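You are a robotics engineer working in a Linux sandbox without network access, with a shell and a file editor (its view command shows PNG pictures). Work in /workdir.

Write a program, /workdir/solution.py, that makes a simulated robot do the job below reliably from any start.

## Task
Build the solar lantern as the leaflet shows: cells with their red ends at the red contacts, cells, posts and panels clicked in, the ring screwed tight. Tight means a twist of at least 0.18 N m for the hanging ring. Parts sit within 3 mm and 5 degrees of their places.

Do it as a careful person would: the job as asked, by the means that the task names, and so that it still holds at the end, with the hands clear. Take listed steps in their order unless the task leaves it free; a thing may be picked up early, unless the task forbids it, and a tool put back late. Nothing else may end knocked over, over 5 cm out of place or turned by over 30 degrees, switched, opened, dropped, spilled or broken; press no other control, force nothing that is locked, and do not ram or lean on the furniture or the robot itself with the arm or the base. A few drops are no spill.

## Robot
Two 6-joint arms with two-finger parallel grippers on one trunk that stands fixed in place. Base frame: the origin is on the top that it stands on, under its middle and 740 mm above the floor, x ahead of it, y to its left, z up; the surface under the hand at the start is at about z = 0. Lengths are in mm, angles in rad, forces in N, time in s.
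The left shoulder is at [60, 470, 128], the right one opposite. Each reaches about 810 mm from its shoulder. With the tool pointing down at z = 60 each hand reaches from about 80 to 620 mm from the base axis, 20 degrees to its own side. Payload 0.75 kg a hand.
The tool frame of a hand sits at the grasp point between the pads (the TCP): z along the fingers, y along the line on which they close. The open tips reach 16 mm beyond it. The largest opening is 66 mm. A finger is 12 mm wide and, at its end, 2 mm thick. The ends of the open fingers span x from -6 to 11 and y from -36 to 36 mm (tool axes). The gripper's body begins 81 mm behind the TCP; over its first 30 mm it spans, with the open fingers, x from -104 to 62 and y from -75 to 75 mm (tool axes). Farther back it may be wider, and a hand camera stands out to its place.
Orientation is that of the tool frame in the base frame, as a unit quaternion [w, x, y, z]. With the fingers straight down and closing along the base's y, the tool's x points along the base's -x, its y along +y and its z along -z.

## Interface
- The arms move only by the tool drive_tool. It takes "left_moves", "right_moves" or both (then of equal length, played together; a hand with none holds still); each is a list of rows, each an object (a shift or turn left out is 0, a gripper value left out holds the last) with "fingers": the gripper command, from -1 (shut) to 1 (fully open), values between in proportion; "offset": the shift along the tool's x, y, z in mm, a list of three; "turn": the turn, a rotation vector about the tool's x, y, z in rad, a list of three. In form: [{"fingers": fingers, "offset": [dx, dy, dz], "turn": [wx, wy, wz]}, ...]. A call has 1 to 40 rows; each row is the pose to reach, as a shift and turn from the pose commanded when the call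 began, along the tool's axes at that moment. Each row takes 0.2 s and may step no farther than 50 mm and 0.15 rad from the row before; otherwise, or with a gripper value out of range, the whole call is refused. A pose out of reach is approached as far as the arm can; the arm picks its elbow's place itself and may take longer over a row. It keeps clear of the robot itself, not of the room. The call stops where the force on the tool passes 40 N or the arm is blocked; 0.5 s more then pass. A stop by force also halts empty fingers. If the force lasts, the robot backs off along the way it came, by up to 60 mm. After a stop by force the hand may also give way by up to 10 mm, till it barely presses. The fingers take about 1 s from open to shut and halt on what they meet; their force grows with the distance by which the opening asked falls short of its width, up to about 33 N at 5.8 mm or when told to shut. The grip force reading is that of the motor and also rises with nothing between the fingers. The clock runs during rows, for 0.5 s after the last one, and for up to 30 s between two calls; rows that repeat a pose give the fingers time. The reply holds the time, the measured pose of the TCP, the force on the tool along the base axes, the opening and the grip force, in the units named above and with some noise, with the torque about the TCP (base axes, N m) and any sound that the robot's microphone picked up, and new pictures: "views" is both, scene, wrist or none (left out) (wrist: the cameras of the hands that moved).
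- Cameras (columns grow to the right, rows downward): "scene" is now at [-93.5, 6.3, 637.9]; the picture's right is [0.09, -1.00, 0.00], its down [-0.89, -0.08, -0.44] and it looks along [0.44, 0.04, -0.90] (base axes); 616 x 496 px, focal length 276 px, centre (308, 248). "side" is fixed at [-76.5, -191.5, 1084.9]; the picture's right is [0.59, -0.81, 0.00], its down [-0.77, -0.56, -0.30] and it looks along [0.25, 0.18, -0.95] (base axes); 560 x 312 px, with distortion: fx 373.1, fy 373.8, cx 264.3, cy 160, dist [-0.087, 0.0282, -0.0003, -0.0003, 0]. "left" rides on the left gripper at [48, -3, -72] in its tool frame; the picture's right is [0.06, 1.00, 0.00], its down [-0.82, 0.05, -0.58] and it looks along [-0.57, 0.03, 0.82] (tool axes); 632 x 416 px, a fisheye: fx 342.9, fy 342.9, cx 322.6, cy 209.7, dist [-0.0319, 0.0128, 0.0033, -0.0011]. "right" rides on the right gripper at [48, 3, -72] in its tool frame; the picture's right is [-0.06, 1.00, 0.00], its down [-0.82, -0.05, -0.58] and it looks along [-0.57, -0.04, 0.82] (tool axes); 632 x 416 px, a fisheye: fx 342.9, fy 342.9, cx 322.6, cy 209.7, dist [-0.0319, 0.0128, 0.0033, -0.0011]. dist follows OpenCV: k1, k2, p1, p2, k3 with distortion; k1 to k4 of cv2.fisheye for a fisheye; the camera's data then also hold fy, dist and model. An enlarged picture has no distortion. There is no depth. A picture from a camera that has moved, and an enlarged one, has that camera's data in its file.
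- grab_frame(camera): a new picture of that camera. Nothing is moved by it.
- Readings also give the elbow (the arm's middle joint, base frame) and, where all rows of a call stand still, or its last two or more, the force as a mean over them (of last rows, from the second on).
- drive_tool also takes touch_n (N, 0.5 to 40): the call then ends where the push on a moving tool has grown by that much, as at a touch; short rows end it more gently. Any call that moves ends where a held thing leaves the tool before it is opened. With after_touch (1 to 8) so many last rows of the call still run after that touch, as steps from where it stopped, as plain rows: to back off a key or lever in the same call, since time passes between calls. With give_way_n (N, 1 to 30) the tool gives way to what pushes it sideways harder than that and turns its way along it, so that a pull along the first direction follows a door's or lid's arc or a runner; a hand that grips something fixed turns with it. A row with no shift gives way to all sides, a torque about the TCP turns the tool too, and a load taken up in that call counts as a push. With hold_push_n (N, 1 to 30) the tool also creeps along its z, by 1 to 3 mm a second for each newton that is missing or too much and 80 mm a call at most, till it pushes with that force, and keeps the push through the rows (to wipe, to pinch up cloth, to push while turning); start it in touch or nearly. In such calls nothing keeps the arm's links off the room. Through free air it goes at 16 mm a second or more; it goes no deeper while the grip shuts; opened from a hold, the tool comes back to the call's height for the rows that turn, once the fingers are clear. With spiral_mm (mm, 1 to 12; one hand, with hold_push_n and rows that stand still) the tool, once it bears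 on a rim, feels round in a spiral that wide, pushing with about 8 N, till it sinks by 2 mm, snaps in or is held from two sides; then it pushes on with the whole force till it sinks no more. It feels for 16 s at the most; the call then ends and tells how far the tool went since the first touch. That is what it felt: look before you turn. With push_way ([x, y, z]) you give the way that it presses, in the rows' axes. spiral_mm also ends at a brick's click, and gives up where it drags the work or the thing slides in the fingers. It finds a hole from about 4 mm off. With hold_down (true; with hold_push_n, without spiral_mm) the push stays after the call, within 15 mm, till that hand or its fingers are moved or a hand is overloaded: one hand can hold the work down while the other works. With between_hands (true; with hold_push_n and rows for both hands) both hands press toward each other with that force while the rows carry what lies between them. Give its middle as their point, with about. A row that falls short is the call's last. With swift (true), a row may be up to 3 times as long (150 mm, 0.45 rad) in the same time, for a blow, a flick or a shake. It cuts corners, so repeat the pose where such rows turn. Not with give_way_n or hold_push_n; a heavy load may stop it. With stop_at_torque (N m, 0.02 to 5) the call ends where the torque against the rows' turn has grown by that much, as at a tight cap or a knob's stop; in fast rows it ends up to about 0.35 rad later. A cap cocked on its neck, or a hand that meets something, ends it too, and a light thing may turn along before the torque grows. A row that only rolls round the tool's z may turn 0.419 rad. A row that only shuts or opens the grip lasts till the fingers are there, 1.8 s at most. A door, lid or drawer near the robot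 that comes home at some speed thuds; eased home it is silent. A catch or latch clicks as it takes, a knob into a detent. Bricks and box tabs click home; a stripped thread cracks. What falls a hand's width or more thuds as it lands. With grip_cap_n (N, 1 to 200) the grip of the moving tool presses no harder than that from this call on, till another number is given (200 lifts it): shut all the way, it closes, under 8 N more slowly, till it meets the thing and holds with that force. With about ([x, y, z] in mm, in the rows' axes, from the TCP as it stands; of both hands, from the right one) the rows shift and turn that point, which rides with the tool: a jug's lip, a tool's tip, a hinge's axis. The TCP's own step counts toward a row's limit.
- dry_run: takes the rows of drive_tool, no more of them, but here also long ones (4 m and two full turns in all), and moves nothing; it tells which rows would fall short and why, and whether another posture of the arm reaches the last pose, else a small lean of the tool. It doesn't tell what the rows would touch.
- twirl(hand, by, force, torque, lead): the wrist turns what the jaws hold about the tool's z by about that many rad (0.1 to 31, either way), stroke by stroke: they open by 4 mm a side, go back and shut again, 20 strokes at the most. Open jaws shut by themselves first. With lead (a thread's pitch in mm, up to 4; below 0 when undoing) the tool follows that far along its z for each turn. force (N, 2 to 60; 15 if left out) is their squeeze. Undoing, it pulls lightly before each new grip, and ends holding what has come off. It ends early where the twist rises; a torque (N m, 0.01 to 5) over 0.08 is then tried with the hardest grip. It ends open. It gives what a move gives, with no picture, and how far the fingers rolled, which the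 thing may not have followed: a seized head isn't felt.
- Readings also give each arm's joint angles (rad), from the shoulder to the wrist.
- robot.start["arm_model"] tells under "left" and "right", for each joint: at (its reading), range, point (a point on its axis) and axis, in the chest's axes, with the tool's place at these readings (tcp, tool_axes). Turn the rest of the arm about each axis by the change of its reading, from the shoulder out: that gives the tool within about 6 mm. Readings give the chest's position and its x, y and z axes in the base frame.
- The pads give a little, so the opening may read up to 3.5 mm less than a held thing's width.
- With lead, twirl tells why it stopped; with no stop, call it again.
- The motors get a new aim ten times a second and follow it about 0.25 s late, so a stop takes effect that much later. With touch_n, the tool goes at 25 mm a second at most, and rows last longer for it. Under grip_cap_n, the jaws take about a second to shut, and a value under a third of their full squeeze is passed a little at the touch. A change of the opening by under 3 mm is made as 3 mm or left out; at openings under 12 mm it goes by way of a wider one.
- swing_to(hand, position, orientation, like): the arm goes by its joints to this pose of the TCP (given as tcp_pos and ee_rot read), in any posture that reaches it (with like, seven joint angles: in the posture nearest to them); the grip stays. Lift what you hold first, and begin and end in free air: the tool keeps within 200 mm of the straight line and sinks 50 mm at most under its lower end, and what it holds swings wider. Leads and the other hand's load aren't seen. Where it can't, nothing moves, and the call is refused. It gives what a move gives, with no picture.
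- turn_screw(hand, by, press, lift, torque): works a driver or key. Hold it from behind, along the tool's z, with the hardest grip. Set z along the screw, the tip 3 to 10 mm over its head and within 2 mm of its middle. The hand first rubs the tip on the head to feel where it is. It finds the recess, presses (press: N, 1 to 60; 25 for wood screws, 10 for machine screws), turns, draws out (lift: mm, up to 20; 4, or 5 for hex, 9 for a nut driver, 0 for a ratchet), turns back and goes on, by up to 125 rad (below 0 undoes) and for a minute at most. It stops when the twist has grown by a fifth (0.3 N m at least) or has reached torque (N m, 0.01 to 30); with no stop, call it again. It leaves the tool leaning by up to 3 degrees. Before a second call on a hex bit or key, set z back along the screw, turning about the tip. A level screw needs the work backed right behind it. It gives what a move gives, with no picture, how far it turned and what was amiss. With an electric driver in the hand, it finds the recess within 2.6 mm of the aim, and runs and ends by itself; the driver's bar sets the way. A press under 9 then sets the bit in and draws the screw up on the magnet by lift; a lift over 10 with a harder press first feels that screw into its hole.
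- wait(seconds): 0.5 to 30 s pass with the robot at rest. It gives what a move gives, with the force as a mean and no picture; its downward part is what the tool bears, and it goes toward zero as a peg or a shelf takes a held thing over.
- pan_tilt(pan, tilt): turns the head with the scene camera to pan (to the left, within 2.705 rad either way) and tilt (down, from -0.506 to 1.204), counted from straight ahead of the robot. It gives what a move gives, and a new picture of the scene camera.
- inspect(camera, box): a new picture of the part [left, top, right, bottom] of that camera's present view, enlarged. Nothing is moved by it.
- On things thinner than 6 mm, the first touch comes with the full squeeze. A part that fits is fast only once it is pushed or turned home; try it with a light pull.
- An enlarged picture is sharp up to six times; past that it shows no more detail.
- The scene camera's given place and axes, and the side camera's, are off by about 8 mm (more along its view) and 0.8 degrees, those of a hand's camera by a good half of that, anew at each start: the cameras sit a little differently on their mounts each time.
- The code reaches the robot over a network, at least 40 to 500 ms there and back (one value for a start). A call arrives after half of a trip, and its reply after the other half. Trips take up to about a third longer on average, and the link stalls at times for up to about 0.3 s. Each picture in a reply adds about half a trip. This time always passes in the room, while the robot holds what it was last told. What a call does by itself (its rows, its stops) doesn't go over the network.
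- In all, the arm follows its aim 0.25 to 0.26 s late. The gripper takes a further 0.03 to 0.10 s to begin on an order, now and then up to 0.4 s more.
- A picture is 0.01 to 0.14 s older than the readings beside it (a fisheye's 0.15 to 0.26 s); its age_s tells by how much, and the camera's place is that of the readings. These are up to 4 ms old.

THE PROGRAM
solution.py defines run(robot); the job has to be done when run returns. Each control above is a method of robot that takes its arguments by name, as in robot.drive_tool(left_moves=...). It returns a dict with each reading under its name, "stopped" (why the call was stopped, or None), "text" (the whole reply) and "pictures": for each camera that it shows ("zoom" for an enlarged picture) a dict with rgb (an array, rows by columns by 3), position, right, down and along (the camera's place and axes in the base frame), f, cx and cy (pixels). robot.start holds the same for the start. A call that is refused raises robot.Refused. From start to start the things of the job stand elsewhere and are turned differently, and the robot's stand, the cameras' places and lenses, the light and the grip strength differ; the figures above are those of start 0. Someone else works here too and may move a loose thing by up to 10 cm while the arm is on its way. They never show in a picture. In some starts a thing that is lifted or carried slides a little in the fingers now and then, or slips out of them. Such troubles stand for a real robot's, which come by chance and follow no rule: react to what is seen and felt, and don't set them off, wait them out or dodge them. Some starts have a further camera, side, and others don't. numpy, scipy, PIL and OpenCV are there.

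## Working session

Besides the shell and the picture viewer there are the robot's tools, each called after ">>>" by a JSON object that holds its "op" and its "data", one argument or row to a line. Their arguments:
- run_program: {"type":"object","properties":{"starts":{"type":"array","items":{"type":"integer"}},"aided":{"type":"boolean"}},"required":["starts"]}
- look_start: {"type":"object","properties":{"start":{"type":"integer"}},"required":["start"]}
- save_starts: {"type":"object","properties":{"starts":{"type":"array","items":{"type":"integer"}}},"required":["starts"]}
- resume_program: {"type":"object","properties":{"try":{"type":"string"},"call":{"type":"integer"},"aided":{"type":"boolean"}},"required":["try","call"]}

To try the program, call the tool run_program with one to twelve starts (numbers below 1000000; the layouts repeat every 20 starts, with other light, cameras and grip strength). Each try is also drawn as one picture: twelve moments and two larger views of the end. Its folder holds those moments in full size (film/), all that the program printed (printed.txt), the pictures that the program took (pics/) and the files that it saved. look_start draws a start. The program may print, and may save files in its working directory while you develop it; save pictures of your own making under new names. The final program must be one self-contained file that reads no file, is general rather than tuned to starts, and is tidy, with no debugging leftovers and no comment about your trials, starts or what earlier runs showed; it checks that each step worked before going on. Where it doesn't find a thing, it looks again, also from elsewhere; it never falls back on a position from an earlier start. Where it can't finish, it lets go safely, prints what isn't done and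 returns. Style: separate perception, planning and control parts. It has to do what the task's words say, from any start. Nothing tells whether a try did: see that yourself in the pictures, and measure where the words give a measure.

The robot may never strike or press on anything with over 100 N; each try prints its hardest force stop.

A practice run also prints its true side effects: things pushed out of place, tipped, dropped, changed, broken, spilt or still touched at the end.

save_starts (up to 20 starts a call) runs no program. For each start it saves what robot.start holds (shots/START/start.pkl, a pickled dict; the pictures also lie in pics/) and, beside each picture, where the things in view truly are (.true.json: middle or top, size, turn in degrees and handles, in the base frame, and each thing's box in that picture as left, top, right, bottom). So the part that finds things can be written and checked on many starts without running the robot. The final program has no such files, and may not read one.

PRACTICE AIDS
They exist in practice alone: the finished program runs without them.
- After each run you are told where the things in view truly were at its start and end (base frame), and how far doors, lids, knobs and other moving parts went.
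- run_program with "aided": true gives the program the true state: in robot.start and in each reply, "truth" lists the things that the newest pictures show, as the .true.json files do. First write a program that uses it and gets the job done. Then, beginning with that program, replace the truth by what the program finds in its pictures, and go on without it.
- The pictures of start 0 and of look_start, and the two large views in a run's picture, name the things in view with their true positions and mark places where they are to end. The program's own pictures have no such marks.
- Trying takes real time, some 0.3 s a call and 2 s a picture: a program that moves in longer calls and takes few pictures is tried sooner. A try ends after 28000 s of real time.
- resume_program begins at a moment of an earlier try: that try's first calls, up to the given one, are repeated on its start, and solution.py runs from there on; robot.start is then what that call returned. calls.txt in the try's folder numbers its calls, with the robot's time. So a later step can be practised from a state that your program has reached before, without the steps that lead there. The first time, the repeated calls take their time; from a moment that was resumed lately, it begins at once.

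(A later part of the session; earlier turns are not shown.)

```bash
cd /workdir && cat src/f_arm.py src/g_bench.py
```

```text
# ---------------------------------------------------------------- control

STIFFNESS = np.array([43.0, 265.0, 227.0, 78.0, 37.0, 17.0])    # N m per rad
DRAG = np.array([4.5, 0.3, 0.3, 2.0, 1.3, 3.7]) / 1000          # rad of lag from friction without load
NOTCH = 0.0008                                                  # half a step of a motor, in rad


class Setback(Exception):
    """Something did not go as planned."""


class Link:
    """Calls the robot, and keeps the hands' models abreast of its readings."""

    def __init__(self, robot):
        self.robot = robot
        self.hands = [Hand(side, robot.start) for side in ("left", "right")]
        self.clicks = 0     # how many click fits have been heard to take, less those heard to let go
        self.reply = robot.start

    def call(self, name, **arguments):
        try:
            reply = getattr(self.robot, name)(**arguments)
        except self.robot.Refused as refusal:
            raise Setback(f"{name} was refused: {refusal}") from refusal
        sounds = " ".join(line for line in reply["text"].splitlines() if line.startswith("heard"))
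        self.clicks += sounds.count("snap") - sounds.count("pop")
        if "left_tcp_pos" in reply:
            self.reply = reply
            for hand in self.hands:
                angles = np.array(reply[f"{hand.side}_joint angles"])[JOINTS]
                hand.update(hand.chain.sharpened(angles, reply[f"{hand.side}_tcp_pos"]), reply[f"{hand.side}_grip_width"])
        return reply


class Arm:
    """Drives one soft arm, aiming each joint ahead of its goal by what weight and friction cost it."""

    def __init__(self, link, hand):
        self.link, self.hand, self.chain = link, hand, hand.chain
        self.way = np.ones(6)
        self.bias = np.zeros((2, 6))
        self.aim = hand.q - self.chain.weight(hand.q) / STIFFNESS
        self.in_step, self.idle = False, np.zeros(6, bool)

    def lag(self, q, way):
        sag = self.chain.weight(q) / STIFFNESS
        return sag - way * (DRAG + 0.56 * np.abs(sag)) + np.where(way > 0, *self.bias)

    def neutral(self):
        """The aim at which friction alone holds each joint where it is."""
        return self.hand.q - self.chain.weight(self.hand.q) / STIFFNESS - self.bias.mean(0)

    def learn(self, miss, gain):
        """Correct the lag, for the way each joint went last, by how far it has come to rest beyond its goal."""
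        self.bias = np.clip(self.bias + gain * np.clip(miss, -0.008, 0.008) * [self.way > 0, self.way < 0], -0.02, 0.02)

    def drive(self, step, push=0.0):
        """The aim that moves some joints by a step, or pushes on with them, and leaves the others at rest."""
        moving = np.abs(step + push) > NOTCH / 2
        self.way = np.where(moving, np.sign(step + push), self.way)
        q = self.hand.q + step
        resting, self.idle = np.where(self.idle, self.aim, self.neutral()), ~moving
        return np.where(moving, q - self.lag(q, self.way) + push, resting)

    def synchronise(self):
        """After a stop the commanded pose is uncertain; in free air, command it outright."""
        if not self.in_step:
            self.in_step, aim = True, self.neutral()
            pose = self.chain.pose(aim)
            *xyz, w = Rotation.from_matrix(pose.R).as_quat().tolist()
            like = np.insert(aim, 2, 0.0).tolist()
            self.link.call("swing_to", hand=self.hand.side, position=pose.p.tolist(), orientation=[w, *xyz], like=like)
            self.aim = aim

    def send(self, aims):
        """Play a list of joint aims, one a row."""
        while aims:
            origin, rows = self.chain.pose(self.aim), []
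            for aim in aims[:40]:
                twist = origin.twist_to(self.chain.pose(aim))
                if np.linalg.norm(twist[3:]) > 2.9:
                    break
                rows.append({"offset": twist[:3].tolist(), "turn": twist[3:].tolist()})
            reply = self.link.call("drive_tool", **{f"{self.hand.side}_moves": rows})
            self.aim, aims = aims[len(rows) - 1], aims[len(rows):]
            stopped, load = reply["stopped"], self.hand.load
            if stopped:
                self.aim, self.in_step = self.hand.q, False
            if load and ("left the tool" in (stopped or "") or self.hand.width < max(load.kind.width - 5.5, 0.5)):
                self.hand.drop()
                raise Setback(f"the {load.kind.name} slipped out of the fingers")
            if stopped:
                raise Setback(f"the arm was {stopped}")

    def spaced(self, aims, pace):
        """Fill in aims so that no step is longer than pace."""
        filled = [self.aim]
        for aim in aims:
            count = int(stride(self.chain.pose(filled[-1]), self.chain.pose(aim)) / pace) + 1
            filled += list(np.linspace(filled[-1], aim, count + 1)[1:])
        return filled[1:]

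    def follow(self, path, pace, free=True):
        """Go along a list of postures, easing in and out. In free air the misses teach the lag."""
        poses = [self.chain.pose(q) for q in path]
        lengths = np.cumsum([0] + [stride(a, b) + 1e-6 for a, b in zip(poses, poses[1:])])
        marks, step = [0.0], 0.0
        while marks[-1] < lengths[-1]:
            step = min(pace, 2 * step + 4, 0.45 * (lengths[-1] - marks[-1]) + 0.8)
            marks.append(marks[-1] + step)
        postures = np.array([np.interp(marks[1:], lengths, angles) for angles in np.transpose(path)]).T
        sent, driven, aims = self.hand.q, np.zeros(6, bool), [self.neutral()]
        for q in postures:
            moving = (np.abs(q - sent) > NOTCH) | (driven & ((q - sent) * self.way > 0))
            self.way = np.where(moving, np.sign(q - sent), self.way)
            sent, driven = np.where(moving, q, sent), driven | moving
            aims.append(np.where(moving, q - self.lag(q, self.way), aims[-1]))
        self.idle = ~driven
        self.send(self.spaced(aims[1:], 29.0) + aims[-1:])
        if free:
            self.learn((self.hand.q - sent) * driven, 0.35)

    def slide(self, goal, pace=10.0, free=True):
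        """Move the tool straight to a pose."""
        self.synchronise()
        path = straight(self.hand, self.hand.q, goal)
        if path is None or self.hand.leeway(path[-1]) < -0.05:
            raise Setback("a pose is out of reach")
        self.follow(path, pace, free)

    def travel(self, room, goal):
        self.synchronise()
        route = plan_route(self.hand, room, goal)
        if route is None:
            raise Setback("there is no free route")
        self.go(route)

    def go(self, route):
        self.synchronise()
        self.follow(route, 20.0 if self.hand.load else 26.0)

    def settle(self, goal, point, tolerance=1.3):
        """Bring the tool to a pose, judged at a point that is given in its frame."""
        for _ in range(3):
            if np.linalg.norm(self.hand.tool.pose(point) - goal(point)) < tolerance and gap(self.hand.tool.pose, goal)[1] < 0.7:
                break
            self.slide(goal)

    def motion(self, point):
        """How a point, given in the tool's frame, shifts and turns with each joint."""
        return self.chain.jacobian(self.hand.q + self.hand.offsets, self.hand.tool.pose(point))

    def nudge(self, step):
        """One short move of some joints."""
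        aim = self.drive(step)
        self.send(self.spaced([aim], 8.0) + [aim])

    def trim(self, goal, point, tolerance=0.25):
        """Aim with the wrist's finer steps, so that a dip takes the point to its goal. Returns how far it shifted."""
        start, tried = self.hand.tool.pose(point), np.zeros(6, bool)
        for attempt in range(10):
            pose, J = self.hand.tool.pose, self.motion(point)
            miss = np.r_[goal(point) - pose(point), rotvec(goal.R @ pose.R.T)[2]]
            step = np.r_[0, 0, 0, np.linalg.solve(J[[0, 1, 2, 5]][:, [1, 3, 4, 5]], miss)[1:]]
            self.learn(-step * tried, 0.6)
            tried = np.abs(step) * [*np.linalg.norm(J[:2, :5], axis=0), 45] > tolerance + 0.04 * attempt
            if not tried.any():
                break
            self.nudge(np.clip(step * tried, -0.03, 0.03))
        return np.linalg.norm(self.hand.tool.pose(point) - start)

    def dip(self, depth, point):
        """Lower a point by the shoulder alone, which takes it along a path that can be foreseen."""
        self.nudge(-np.eye(6)[1] * depth / self.motion(point)[2, 1])

    def press(self, force, point, sideways=(0, 0)):
        """Push down at a point, given in the tool's frame, and keep pushing."""
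        push = np.r_[sideways, -force] @ self.motion(point)[:3] / 1000 / STIFFNESS
        aim = self.drive(np.zeros(6), push * (np.abs(push) > NOTCH))
        self.send(self.spaced([aim], 3.0) + [aim] * 2)

    def relax(self):
        """Take the force off the tool without moving it."""
        self.idle = np.ones(6, bool)
        self.send(self.spaced([self.neutral()], 6.0))

    def roll_left(self):
        """How much farther the tool can turn about its own axis."""
        return self.chain.limits[5, 1] - 0.2 - self.chain.handedness * self.hand.q[5]

    def roll(self, angle, pause=0):
        """Turn the tool about its own axis. Returns the twist on it, read after a pause of so many rows."""
        aim = self.aim + np.eye(6)[5] * angle * self.chain.handedness
        self.send(self.spaced([aim], 50.0) + [aim] * pause)
        return -self.hand.tool.pose.R[:, 2] @ self.link.reply[f"{self.hand.side}_torque"]

    def jaws(self, width):
        command = float(np.clip(2 * width / WIDEST - 1, -1, 1))
        self.link.call("drive_tool", **{f"{self.hand.side}_moves": [{"fingers": command}]})
        return self.hand.width


# ---------------------------------------------------------------- the bench: what stands where

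HEAD_POSES = [(0, 1.15), (0.15, 1.05), (-0.15, 1.2)]
# Camera's side (from the direction of reach), tilt and distance of the looks that calibrate an arm.
CALIBRATION_LOOKS = [(180, 0, 300), (140, 25, 280), (90, 15, 250), (50, -20, 260), (-20, -45, 240), (-70, -15, 250),
                     (-110, 20, 250), (-170, 30, 250)]
IN_GRIP = np.r_[1.5, 0.4, 1.5, np.radians([1.0, 2.5, 1.5])]
SLID_IN_GRIP = np.r_[5, 0.4, 5, np.radians([1.0, 10, 3])]
SCENE_PLAY = spread(0.7, 1, 0.02, 0.03)     # how far the scene camera may disagree with a hand's
SURE = 0.45     # the share of an outline that a picture has to bear out


class Bench:
    """The robot's knowledge of the work top, and the looks that keep it true."""

    def __init__(self, robot):
        self.link = Link(robot)
        self.hands = self.link.hands
        self.arms = {hand: Arm(self.link, hand) for hand in self.hands}
        self.eyes = {hand: Camera(self.link, hand.side, hand.camera) for hand in self.hands}
        self.fixtures = [Body(foot_shape(), Pose(hand.foot)) for hand in self.hands] + [Body(mast_shape(), flat(22, 0))]
        self.scene = self.calibration = self.base = self.home = None
        self.parts, self.trays = [], []

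    def everything(self):
        return self.fixtures + self.parts + [body for hand in self.hands for body in hand.bodies]

    def lantern(self, kinds=None):
        return [part for part in self.parts if self.base in part.chain() and (kinds is None or part.kind in kinds)]

    def loose(self, kind=None):
        return [part for part in self.parts if part.parent is None and part is not self.base and kind in (None, part.kind)]

    def seated(self, kind, seat):
        """The part that sits in a seat, or None."""
        return next((part for part in self.lantern([kind]) if np.linalg.norm((part.local.p - seat.p)[:2]) < 1), None)

    def missing(self):
        """The kinds of the parts that are yet to be found."""
        missing = [kind for kind, _ in STEPS]
        for part in self.parts:
            if part.kind in missing:
                missing.remove(part.kind)
        return missing

    def surroundings(self, part):
        """All that stands on the work top, but for one part and what it bears."""
        return [body for body in self.fixtures + self.parts if part not in body.chain()]

    def room(self, hand):
        return Room([body for body in self.everything() if hand.tool not in body.chain()])

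    def park(self, hand):
        place = hand.foot * [0, 0.9, 0] + [340, 0, 240]
        if np.linalg.norm(hand.tool.pose.p - place) > 40:
            self.arms[hand].travel(self.room(hand), Pose(place, hand_down(hand.azimuth(place) + 180)))

    def make_way(self, hand):
        for other in self.hands:
            if other is not hand:
                self.park(other)

    def look(self, hand, points=None, margin=12):
        """A picture by a hand's camera, once the arm has come to rest."""
        self.link.call("wait", seconds=0.5)
        return self.eyes[hand].view(points, margin)

    def tiles(self):
        """Enlarged pictures by the scene camera that cover the work top."""
        return [self.scene.view(np.vstack([oblong((-30, 340), (y - 170, y + 170), z) for z in (0, 100)]), 0)
                for y in (-250, 0, 250)]

    def prepare(self, attempt):
        """Calibrate the cameras and the arms on the larger parts, and find the rest."""
        self.make_way(None)
        pan, tilt = HEAD_POSES[attempt % len(HEAD_POSES)]
        picture = self.link.call("pan_tilt", pan=pan, tilt=tilt)["pictures"]["scene"]
        self.scene = Camera(self.link, "scene", Body(local=camera_pose(picture)))
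        self.calibration = Calibration(self.hands, self.scene.body)
        self.parts, self.fixtures = [], self.fixtures[:3]
        self.scene.balance([200, 0, 0], self.everything())
        self.parts = find_parts(self.tiles(), [BASE, DECK, ROOF], self.everything(), doubt=12)
        self.base = next((part for part in self.parts if part.kind is BASE), None)
        if not self.base:
            raise Setback("the base is not in sight")
        for part in self.parts:
            self.calibration.add(None, self.scene.view(corners_of([part])), part, self.everything())
        self.calibration.solve()
        leaflet = find_parts([self.scene.view()], [LEAFLET], self.everything(), doubt=4)
        if not leaflet and attempt < len(HEAD_POSES):
            raise Setback("the leaflet is not in sight")
        self.fixtures += leaflet
        for hand in self.hands:
            self.calibrate(hand)
        tiles = self.tiles()
        for part in self.parts:
            if not self.still_there(tiles, part):
                raise Setback(f"the {part.kind.name} moved while the arms were calibrated")
        self.parts += find_parts(tiles, self.missing(), self.everything())
        sides = [[part for part in self.loose() if part.pose.p[1] * side > 0] for side in SIDES]
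        self.trays = [tray_under(parts) for parts in sides if parts]
        self.home = self.base.pose

    def calibrate(self, hand):
        Fit({hand.camera: spread(4, 4, 0.3, 0.3)}, hand.bodies).acquire(self.look(hand), hand.fingers, 40, play=3)
        self.calibration.add_fingers(hand)
        for look in CALIBRATION_LOOKS:
            self.take_bearing(hand, self.base, *look)
        for part in self.loose():
            if abs(part.pose.p[1] - hand.foot[1]) < 350:
                self.take_bearing(hand, part, -150, -10, 220)
        self.park(hand)
        misses = [miss for s, miss in zip(self.calibration.sightings, self.calibration.solve()) if s.hand is hand]
        if len(misses) < 5 or np.median(misses) > 3:
            raise Setback(f"the {hand.side} arm's sightings don't agree")

    def take_bearing(self, hand, landmark, yaw, tilt, distance):
        """Add a hand's look at a landmark to the calibration, if the hand can get there."""
        point = landmark.pose([0, 0, 45])
        route = plan_route(hand, self.room(hand), gaze(hand, point, hand.azimuth(point) + yaw, tilt, distance))
        if not route:
            return
        self.arms[hand].go(route)
        known = sum(s.hand is hand for s in self.calibration.sightings)
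        if known == 0:
            self.eyes[hand].balance(point, self.everything())
        placed = landmark.local
        if known < 3:
            Fit({hand.tool: spread(25, 25, 4, 4)}, self.everything()).acquire(self.look(hand), [landmark], 110)
            landmark.place(hand.pose_at(hand.q) @ hand.tool.pose.inv() @ landmark.pose)
            hand.update(hand.q, hand.width)
        view = self.look(hand, corners_of([landmark]), 20)
        fit = Fit({landmark: spread(4, 4, 0.7, 1)}, self.everything()).refine([(view, [landmark])], 4.0)
        if fit.support()[0] > SURE:
            self.calibration.add(hand, view, landmark, self.everything())
        landmark.local = placed
        self.calibration.solve()

    def track(self, views, bodies, frame, near, far, reach, variants=()):
        """Fit a frame near where it is believed to be, or up to reach mm off if that suits the pictures clearly better.

        Returns how well the first picture bears it out."""
        searches = [(near, ())] + [(far, (view, bodies, reach * view.scale(bodies[0]), variants, 2)) for view in views]
        searches.append((near, (views[0], bodies, 6 * views[0].scale(bodies[0]), (), 2, 1.2)))
        best, share, found = -1.0, 0.0, frame.local
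        for deviations, search in searches:
            fit = Fit({frame: deviations, self.scene.body: SCENE_PLAY}, self.everything())
            if search:
                fit.acquire(*search)
            fit.refine([(view, bodies) for view in views], 1.0 if search else 1.7 * near[:3].max())
            merit = sum(fit.merit(view) for view in views)
            if merit > best + 0.06 and not (search and fit.strain() > 3.5):
                best, share, found = merit, fit.support(view=views[0])[0], frame.local
            fit.restore(fit.priors)
            if share > 0.93:
                break
        frame.local = found
        return share

    def watch(self, hand, part, margin):
        """Pictures of a part by a hand's camera and by the scene camera."""
        return [self.look(hand, corners_of([part]), margin), self.scene.view(corners_of([part]), 15)]

    def locate(self, hand, part):
        """Fit a part that the hand is about to take. Returns how far off it was."""
        believed = part.local
        near, far = standing(part, 2.4, 0.4, 4), standing(part, 12, 4, 12)
        if self.track(self.watch(hand, part, 35), [part], part, near, far, 20) < 0.55:
            part.local = believed
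            raise Setback(f"the {part.kind.name} is not where it was seen")
        return gap(believed, part.local)[0]

    def check_grip(self, hand):
        """Fit the part in a hand."""
        believed = hand.pinch.local
        swings = [(hand.pinch, np.radians([0, 0, 0, 0, angle, 0])) for angle in (-14, -7, 7, 14)]
        if self.track(self.watch(hand, hand.load, 30), [hand.load], hand.pinch, IN_GRIP, SLID_IN_GRIP, 10, swings) < 0.35:
            hand.pinch.local = believed
            raise Setback(f"the {hand.load.kind.name} is not seen in the fingers")

    def sight(self, hand, play, grip_too=False):
        """Fit the lantern under the part that a hand holds, by that hand's camera and the scene camera."""
        marks = self.lantern(hand.load.kind.marks)
        bodies = marks + [hand.load]
        points = corners_of(bodies)
        near = points[np.linalg.norm(points - hand.load.pose.p, axis=1) < 70]
        sights = [(self.look(hand, near, 25), bodies if grip_too else marks), (self.scene.view(points), bodies)]
        self.fit_lantern(sights, play, {hand.pinch: IN_GRIP / 2} if grip_too else {})

    def fit_lantern(self, sights, play, free):
        """Fit the lantern, along with other free frames."""
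        self.base.local, mount = flat(*self.base.pose.p[:2], BASE.rest, self.base.pose.yaw), self.scene.body.local
        frames = {self.base: spread(play, 0.5, 0.15, play / 2), self.scene.body: SCENE_PLAY, **free}
        fit = Fit(frames, self.everything()).refine(sights, play)
        if fit.support(self.lantern())[0] < SURE:
            fit.restore(fit.priors)
            raise Setback("the lantern is not where it was seen")
        self.scene.body.local = mount

    def find_lantern(self):
        """Fit the lantern by the scene camera, though it may have been shifted or turned."""
        bodies, believed = self.lantern(), self.base.local
        view = self.scene.view(corners_of(bodies), 50)
        turned = yaw_variants(self.base, range(-40, 41, 10))
        if self.track([view], bodies, self.base, spread(2.4, 0.5, 0.15, 2), spread(70, 0.5, 0.15, 25), 115, turned) < SURE:
            self.base.local = believed
            raise Setback("the lantern is not in sight")

    def still_there(self, tiles, part):
        placed = part.local
        there = confirm(facing(tiles, part), part, self.everything()) > 0.35 and gap(placed, part.local)[0] < 5
        part.local = placed
        return there

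    def survey(self):
        """Find the loose parts that have gone astray."""
        tiles = self.tiles()
        astray = [part for part in self.loose() if not self.still_there(tiles, part)]
        self.parts = [part for part in self.parts if part not in astray]
        self.parts += find_parts(tiles, self.missing(), self.everything())

    def search(self, kind):
        """Look over the work top with the hands' cameras till a loose part of this kind is found."""
        for hand in self.hands:
            self.make_way(hand)
            for x, share in itertools.product((230, 80), (0.7, 0.4, 0.1)):
                point = np.array([x, share * hand.foot[1], 0])
                route = plan_route(hand, self.room(hand), gaze(hand, point, hand.azimuth(point) + 180, 0, 290))
                if route:
                    self.arms[hand].go(route)
                    self.parts += find_parts([self.look(hand)], [kind], self.everything())
                if self.loose(kind):
                    return
        raise Setback(f"no {kind.name} is to be found")
```

```bash
cd /workdir && cat src/h_job.py
```

```text
# ---------------------------------------------------------------- the job

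PATIENCE = 8            # setbacks in a row before the job is given up
TIGHT = 0.29            # N m more than it takes to run the ring down
SEAL_SPRING = 0.25      # N m per rad, once the ring bears on the seal
PROBES = [np.zeros(3)] * 2 + [rot_z(a) @ [r, 0, 0] for r in (0.8, 1.5) for a in (0, 180, 90, -90)]


class Builder:
    """Takes the leaflet's steps in turn, and picks up the thread after a setback."""

    def __init__(self, bench):
        self.bench = bench
        self.done = self.setbacks = self.probes = 0
        self.unheard = 0    # clicks that are still owed after all pressing
        self.twists = []

    def build(self):
        while self.done < len(STEPS) and self.setbacks < PATIENCE:
            try:
                if self.setbacks:
                    self.recover()
                if not self.bench.home:
                    self.bench.prepare(self.setbacks)
                self.install(*STEPS[self.done])
                self.done, self.setbacks, self.probes = self.done + 1, 0, 0
            except Setback as setback:
                print(f"Step {self.done + 1}: {setback}.")
                self.setbacks += 1

    def finish(self):
        """Set down whatever is still held, and clear the hands."""
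        for hand in self.bench.hands:
            for action in (self.put_away, self.withdraw, self.bench.park):
                with contextlib.suppress(Setback):
                    action(hand)

    def recover(self):
        bench = self.bench
        for hand in bench.hands:
            part = hand.load
            if part and (part is bench.base or (self.setbacks % 3 == 0 and part.kind.stand is not None)):
                self.put_away(hand)
            if not hand.load:
                self.withdraw(hand)
                bench.park(hand)
        if bench.home:
            bench.find_lantern()
            if not any(hand.load for hand in bench.hands):
                bench.survey()

    def withdraw(self, hand):
        """Back an empty hand away from whatever it is close to."""
        arm = self.bench.arms[hand]
        if not hand.load and self.bench.room(hand).clearance(hand.pieces(hand.tool.pose)) < 12:
            arm.jaws(hand.width + 6)
            with contextlib.suppress(Setback):
                arm.slide(backed(hand.tool.pose, 30))

    def put_away(self, hand):
        """Set a held part down on the bare work top."""
        bench, part = self.bench, hand.load
        if part is bench.base:
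            self.set_down(hand, flat(*part.pose.p[:2], BASE.rest, part.pose.yaw))
        elif part:
            self.draw_out(hand)
            place = plan_rest(hand, bench.room(hand), bare_spots(part.kind, bench.surroundings(part) + bench.trays))
            if place:
                self.carry(hand, place)

    def install(self, kind, seat):
        bench = self.bench
        part = bench.seated(kind, seat)
        if not part:
            hand = next((hand for hand in bench.hands if hand.load), None) or self.fetch(kind, seat)
            part = hand.load
            self.fasten(hand, self.insert(hand, seat))
        elif kind is RING and not self.tight():
            self.fasten(self.regrip(part), part.local)
        self.secure(part)

    def stand_lantern(self):
        """Set the lantern where both hands reach it with ease."""
        bench, base = self.bench, self.bench.base
        stand = plan_stand(base, bench.home, bench.surroundings(base) + bench.trays)
        if gap(stand, base.pose)[0] < 12 or bench.lantern([ROOF]):
            return
        hand = min(bench.hands, key=lambda hand: np.linalg.norm(hand.foot - base.pose.p))
        grasp = plan_grasp(hand, Room([b for b in bench.fixtures + bench.parts if b is not base]), base, BASE.grips, stand, 0)
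        if grasp:
            self.grasp(base, grasp)
            arm = bench.arms[hand]
            arm.slide(hand.tool.pose.raised(9), free=False)
            arm.slide(stand.raised(9) @ hand.grip, 6.0, free=False)
            self.set_down(hand, stand)
            views = [bench.look(hand, corners_of([base])), bench.scene.view(corners_of([base]))]
            bench.fit_lantern([(view, bench.lantern()) for view in views], 6.0, {})

    def fetch(self, kind, seat):
        """Take up a part, in a grip that serves to fit it. Returns the hand."""
        bench = self.bench
        self.stand_lantern()
        if not bench.loose(kind):
            bench.search(kind)
        part = min(bench.loose(kind), key=lambda part: abs(part.pose.p[1]))
        room, place = Room(bench.surroundings(part)), bench.base.pose @ seat
        grasp = plan_fitting(bench.hands, room, part, place)
        if not grasp:
            detour = plan_detour(bench.hands, room, part, place, bare_spots(part.kind, bench.surroundings(part) + bench.trays))
            if detour:
                self.take(part, detour)
                self.carry(detour.hand, detour.put)
                grasp = plan_fitting(bench.hands, room, part, place)
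        if not grasp:
            raise Setback(f"there is no way to take the {kind.name} to its seat")
        self.take(part, grasp)
        return grasp.hand

    def regrip(self, part):
        """Take hold of a part where it sits. Returns the hand."""
        bench = self.bench
        grasp = plan_fitting(bench.hands, Room(bench.surroundings(part)), part, part.pose)
        if not grasp:
            raise Setback(f"there is no way to take hold of the {part.kind.name}")
        self.grasp(part, grasp)
        return grasp.hand

    def grasp(self, part, grasp):
        bench, hand, kind = self.bench, grasp.hand, part.kind
        arm = bench.arms[hand]
        bench.make_way(hand)
        part.local = part.local @ grasp.take
        for _ in range(3):
            arm.travel(bench.room(hand), backed(part.pose @ grasp.grip, 45))
            arm.jaws(WIDEST)
            if bench.locate(hand, part) < 10:
                break
        if ease(hand, Room(bench.surroundings(part)), taking(kind, part.pose @ grasp.grip), 2.0) < 0:
            raise Setback(f"the {kind.name} can't be taken as planned")
        arm.jaws(kind.width + 12)
        goal = part.pose @ grasp.grip
        arm.slide(backed(goal, 20))
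        arm.settle(goal, FINGERTIP)
        grip = grasp.grip.nudged(goal.twist_to(hand.tool.pose) * [1, 0, 1, 0, 1, 0])
        if not max(kind.width - 5, 0.5) < arm.jaws(0) < kind.width + 2:
            raise Setback(f"the grip missed the {kind.name}")
        hand.load, hand.pinch.local = part, PINCH
        part.parent, part.local = hand.pinch, PINCH.inv() @ grip.inv()

    def take(self, part, grasp):
        self.grasp(part, grasp)
        for pose in way_out(grasp.hand, part):
            self.bench.arms[grasp.hand].slide(pose)
        self.draw_out(grasp.hand)
        self.bench.check_grip(grasp.hand)

    def draw_out(self, hand):
        """Lift a held part straight up till it is clear of everything."""
        rise = headroom(self.bench.room(hand), hand.load)
        if rise:
            self.bench.arms[hand].slide(hand.tool.pose.raised(rise), free=False)

    def carry(self, hand, place):
        self.bench.arms[hand].travel(self.bench.room(hand), place.raised(10) @ hand.grip)
        self.set_down(hand, place)

    def set_down(self, hand, place):
        arm = self.bench.arms[hand]
        arm.slide(place.raised(3) @ hand.grip, free=False)
        arm.slide(place.raised(-3) @ hand.grip, free=False)
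        arm.relax()
        pose = hand.load.pose
        self.let_go(hand, None, flat(*pose.p[:2], place.p[2], pose.yaw))

    def let_go(self, hand, parent, local):
        arm, part = self.bench.arms[hand], hand.load
        arm.jaws(part.kind.width + (SLACK if part.kind.width > 10 else 8))
        hand.load, part.parent, part.local = None, parent, local
        arm.slide(backed(hand.tool.pose, 40))
        arm.jaws(part.kind.width + 25)

    def insert(self, hand, seat):
        """Bring the held part down into its seat. Returns the seat, turned as the part lies in it."""
        bench, kind = self.bench, hand.load.kind
        self.draw_out(hand)
        place = plan_approach(hand, bench.room(hand), bench.base.pose @ seat)
        if not place:
            raise Setback(f"the {kind.name} can't be fitted as it is held")
        seat = bench.base.pose.inv() @ place
        bench.arms[hand].travel(bench.room(hand), self.over(hand, seat, kind.entry + kind.hover))
        bench.check_grip(hand)
        bench.sight(hand, 3.0, grip_too=True)
        if not any(self.enter(hand, seat) for _ in range(3)):
            raise Setback(f"the {kind.name} doesn't enter")
        if not any(self.lower(hand, seat) for _ in range(3)):
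            raise Setback(f"the {kind.name} doesn't go home")
        return seat

    def over(self, hand, seat, height):
        """The tool's pose that holds its part so high over a seat."""
        return (self.bench.base.pose @ seat).raised(height) @ hand.grip

    def height(self, hand, seat):
        """How high the held part is over a seat."""
        return hand.load.pose.p[2] - (self.bench.base.pose @ seat).p[2]

    def enter(self, hand, seat):
        """Aim the held part just over where it meets the lantern, and dip it. Returns whether it went in."""
        arm, entry, point = self.bench.arms[hand], hand.load.kind.entry, hand.grip.inv().p
        probe, self.probes = PROBES[self.probes % len(PROBES)], self.probes + 1
        arm.settle(self.over(hand, seat, entry + 3), point)
        for _ in range(3):
            self.bench.sight(hand, 1.0)
            if arm.trim(self.over(hand, seat, entry).shifted(probe), point) < 0.6:
                break
        arm.dip(self.height(hand, seat) - max(entry - 5, -3), point)
        if hand.load.kind is PANEL:
            return True
        if self.height(hand, seat) > entry - 4.5:
            arm.press(3, point)
        if self.height(hand, seat) < entry - 3:
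            return True
        arm.dip(self.height(hand, seat) - entry - 4, point)
        return False

    def lower(self, hand, seat):
        """Take a part that has entered down to its seat. Returns whether it got there."""
        arm, kind = self.bench.arms[hand], hand.load.kind
        # A pane is let go just short of its seat, since pushing it there would lever the posts.
        last = 4 if kind in (WIDE_PANE, NARROW_PANE) else -3
        stages = [kind.entry - depth for depth in (12, 35, 70) if 20 < kind.entry - depth < self.height(hand, seat)]
        for height in stages + [10] * (kind.entry > 15):
            arm.slide(self.over(hand, seat, height), free=False)
            if self.height(hand, seat) > height + 6:
                raise Setback(f"the {kind.name} sticks")
        if kind in (DECK, ROOF):
            self.bench.sight(hand, 1.5)
        arm.slide(self.over(hand, seat, last), free=False)
        self.bench.sight(hand, 1.5)
        arm.relax()
        return self.height(hand, seat) < max(last, 0) + (4 if kind.click or last > 0 else 2.5)

    def fasten(self, hand, seat):
        """Click or screw the held part in, as it needs, and let go of it."""
        bench, part = self.bench, hand.load
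        try:
            if part.kind is RING:
                self.screw(hand)
            elif part.kind in (CELL, POST):
                self.press_home(hand, hand.grip.inv().p, part.kind.click, self.clicks_due() + 1)
        finally:
            if hand.load:
                pose = bench.base.pose.inv() @ part.pose
                self.let_go(hand, bench.base, flat(0, 0, pose.p[2], pose.yaw) if part.kind is RING else seat)

    def clicks_due(self):
        return sum(part.kind.click > 0 for part in self.bench.lantern()) - self.unheard

    def press_home(self, hand, point, hardest, clicks):
        """Press ever harder till the count of clicks is reached."""
        arm, start = self.bench.arms[hand], hand.tool.pose(point)
        for force in np.arange(6, hardest + 1, 4):
            drift = (hand.tool.pose(point) - start)[:2]
            if self.bench.link.clicks >= clicks or np.linalg.norm(drift) > 4:
                break
            arm.press(force, point, -1.5 * drift)
        arm.relax()

    def secure(self, latest):
        """If a click is owed, press on the fits till it is heard; the part that was put in last comes first."""
        bench, link = self.bench, self.bench.link
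        fits = [part for part in bench.lantern() if part is latest and part.kind.click or part.kind is POST]
        for part in sorted(fits, key=lambda part: np.linalg.norm(part.centre - latest.centre)):
            if link.clicks < self.clicks_due():
                self.push(part)
        if link.clicks < self.clicks_due() and latest.kind.click and self.setbacks < 4:
            latest.attach(None)
            raise Setback(f"the {latest.kind.name} doesn't click")
        self.unheard += self.clicks_due() - link.clicks

    def push(self, part):
        """Press on a part, or on what covers it, with the shut fingertips."""
        bench = self.bench
        above = part.centre * [1, 1, 0] + [0, 0, 300]
        point = above - [0, 0, min(cast(bench.lantern(), above + [dx, 0, 0], np.array([[0, 0, -1.0]]))[0][0] for dx in (0, 2))]
        for hand in sorted(bench.hands, key=lambda hand: np.linalg.norm(hand.tool.pose.p - point)):
            arm = bench.arms[hand]
            bench.make_way(hand)
            arm.jaws(0)
            pose = plan_push(hand, bench.room(hand), point)
            if pose:
                arm.travel(bench.room(hand), pose.raised(20))
                arm.settle(pose.raised(5), FINGERTIP)
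                arm.slide(pose.raised(-2), free=False)
                self.press_home(hand, FINGERTIP, part.kind.click, bench.link.clicks + 1)
                arm.slide(hand.tool.pose.raised(25))
                return

    def rise(self):
        """By how much the ring's twist has grown over what it takes to run it down."""
        return self.twists[-1] - np.median(self.twists) if self.twists else 0.0

    def tight(self):
        return self.rise() > TIGHT

    def screw(self, hand):
        """Run the ring down, half a turn to a stroke, and tighten it while pressing the lantern to the work top."""
        arm, point = self.bench.arms[hand], hand.grip.inv().p
        turned = bearing = pressed = 0.0
        while not self.tight():
            if turned > 9 * 2 * np.pi or bearing > 2.4:
                raise Setback("the ring doesn't get tight")
            if arm.roll_left() < 0.1:
                arm.relax()
                arm.jaws(50)
                arm.roll(-np.pi)
                arm.jaws(0)
                pressed = 0.0
            force = 12 + 4 * min(self.setbacks, 3) if self.rise() > 0.08 else 4
            if force > pressed:
                arm.press(force, point)
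                pressed = force
            step = min(arm.roll_left(), np.clip((TIGHT + 0.02 - self.rise()) / SEAL_SPRING, 0.1, 0.8))
            self.twists.append(arm.roll(step, pause=5))
            turned, bearing = turned + step, (bearing + step) * (self.rise() > 0.12)
        arm.relax()


def run(robot):
    builder = Builder(Bench(robot))
    builder.build()
    builder.finish()
    undone = [kind.name for kind, _ in STEPS[builder.done:]]
    if undone:
        print("Not done: " + ", ".join(undone) + ".")
    if builder.unheard > 0:
        print(f"{builder.unheard} of the click fits did not take.")
    if not undone and builder.unheard <= 0:
        print("The lantern is built.")
```

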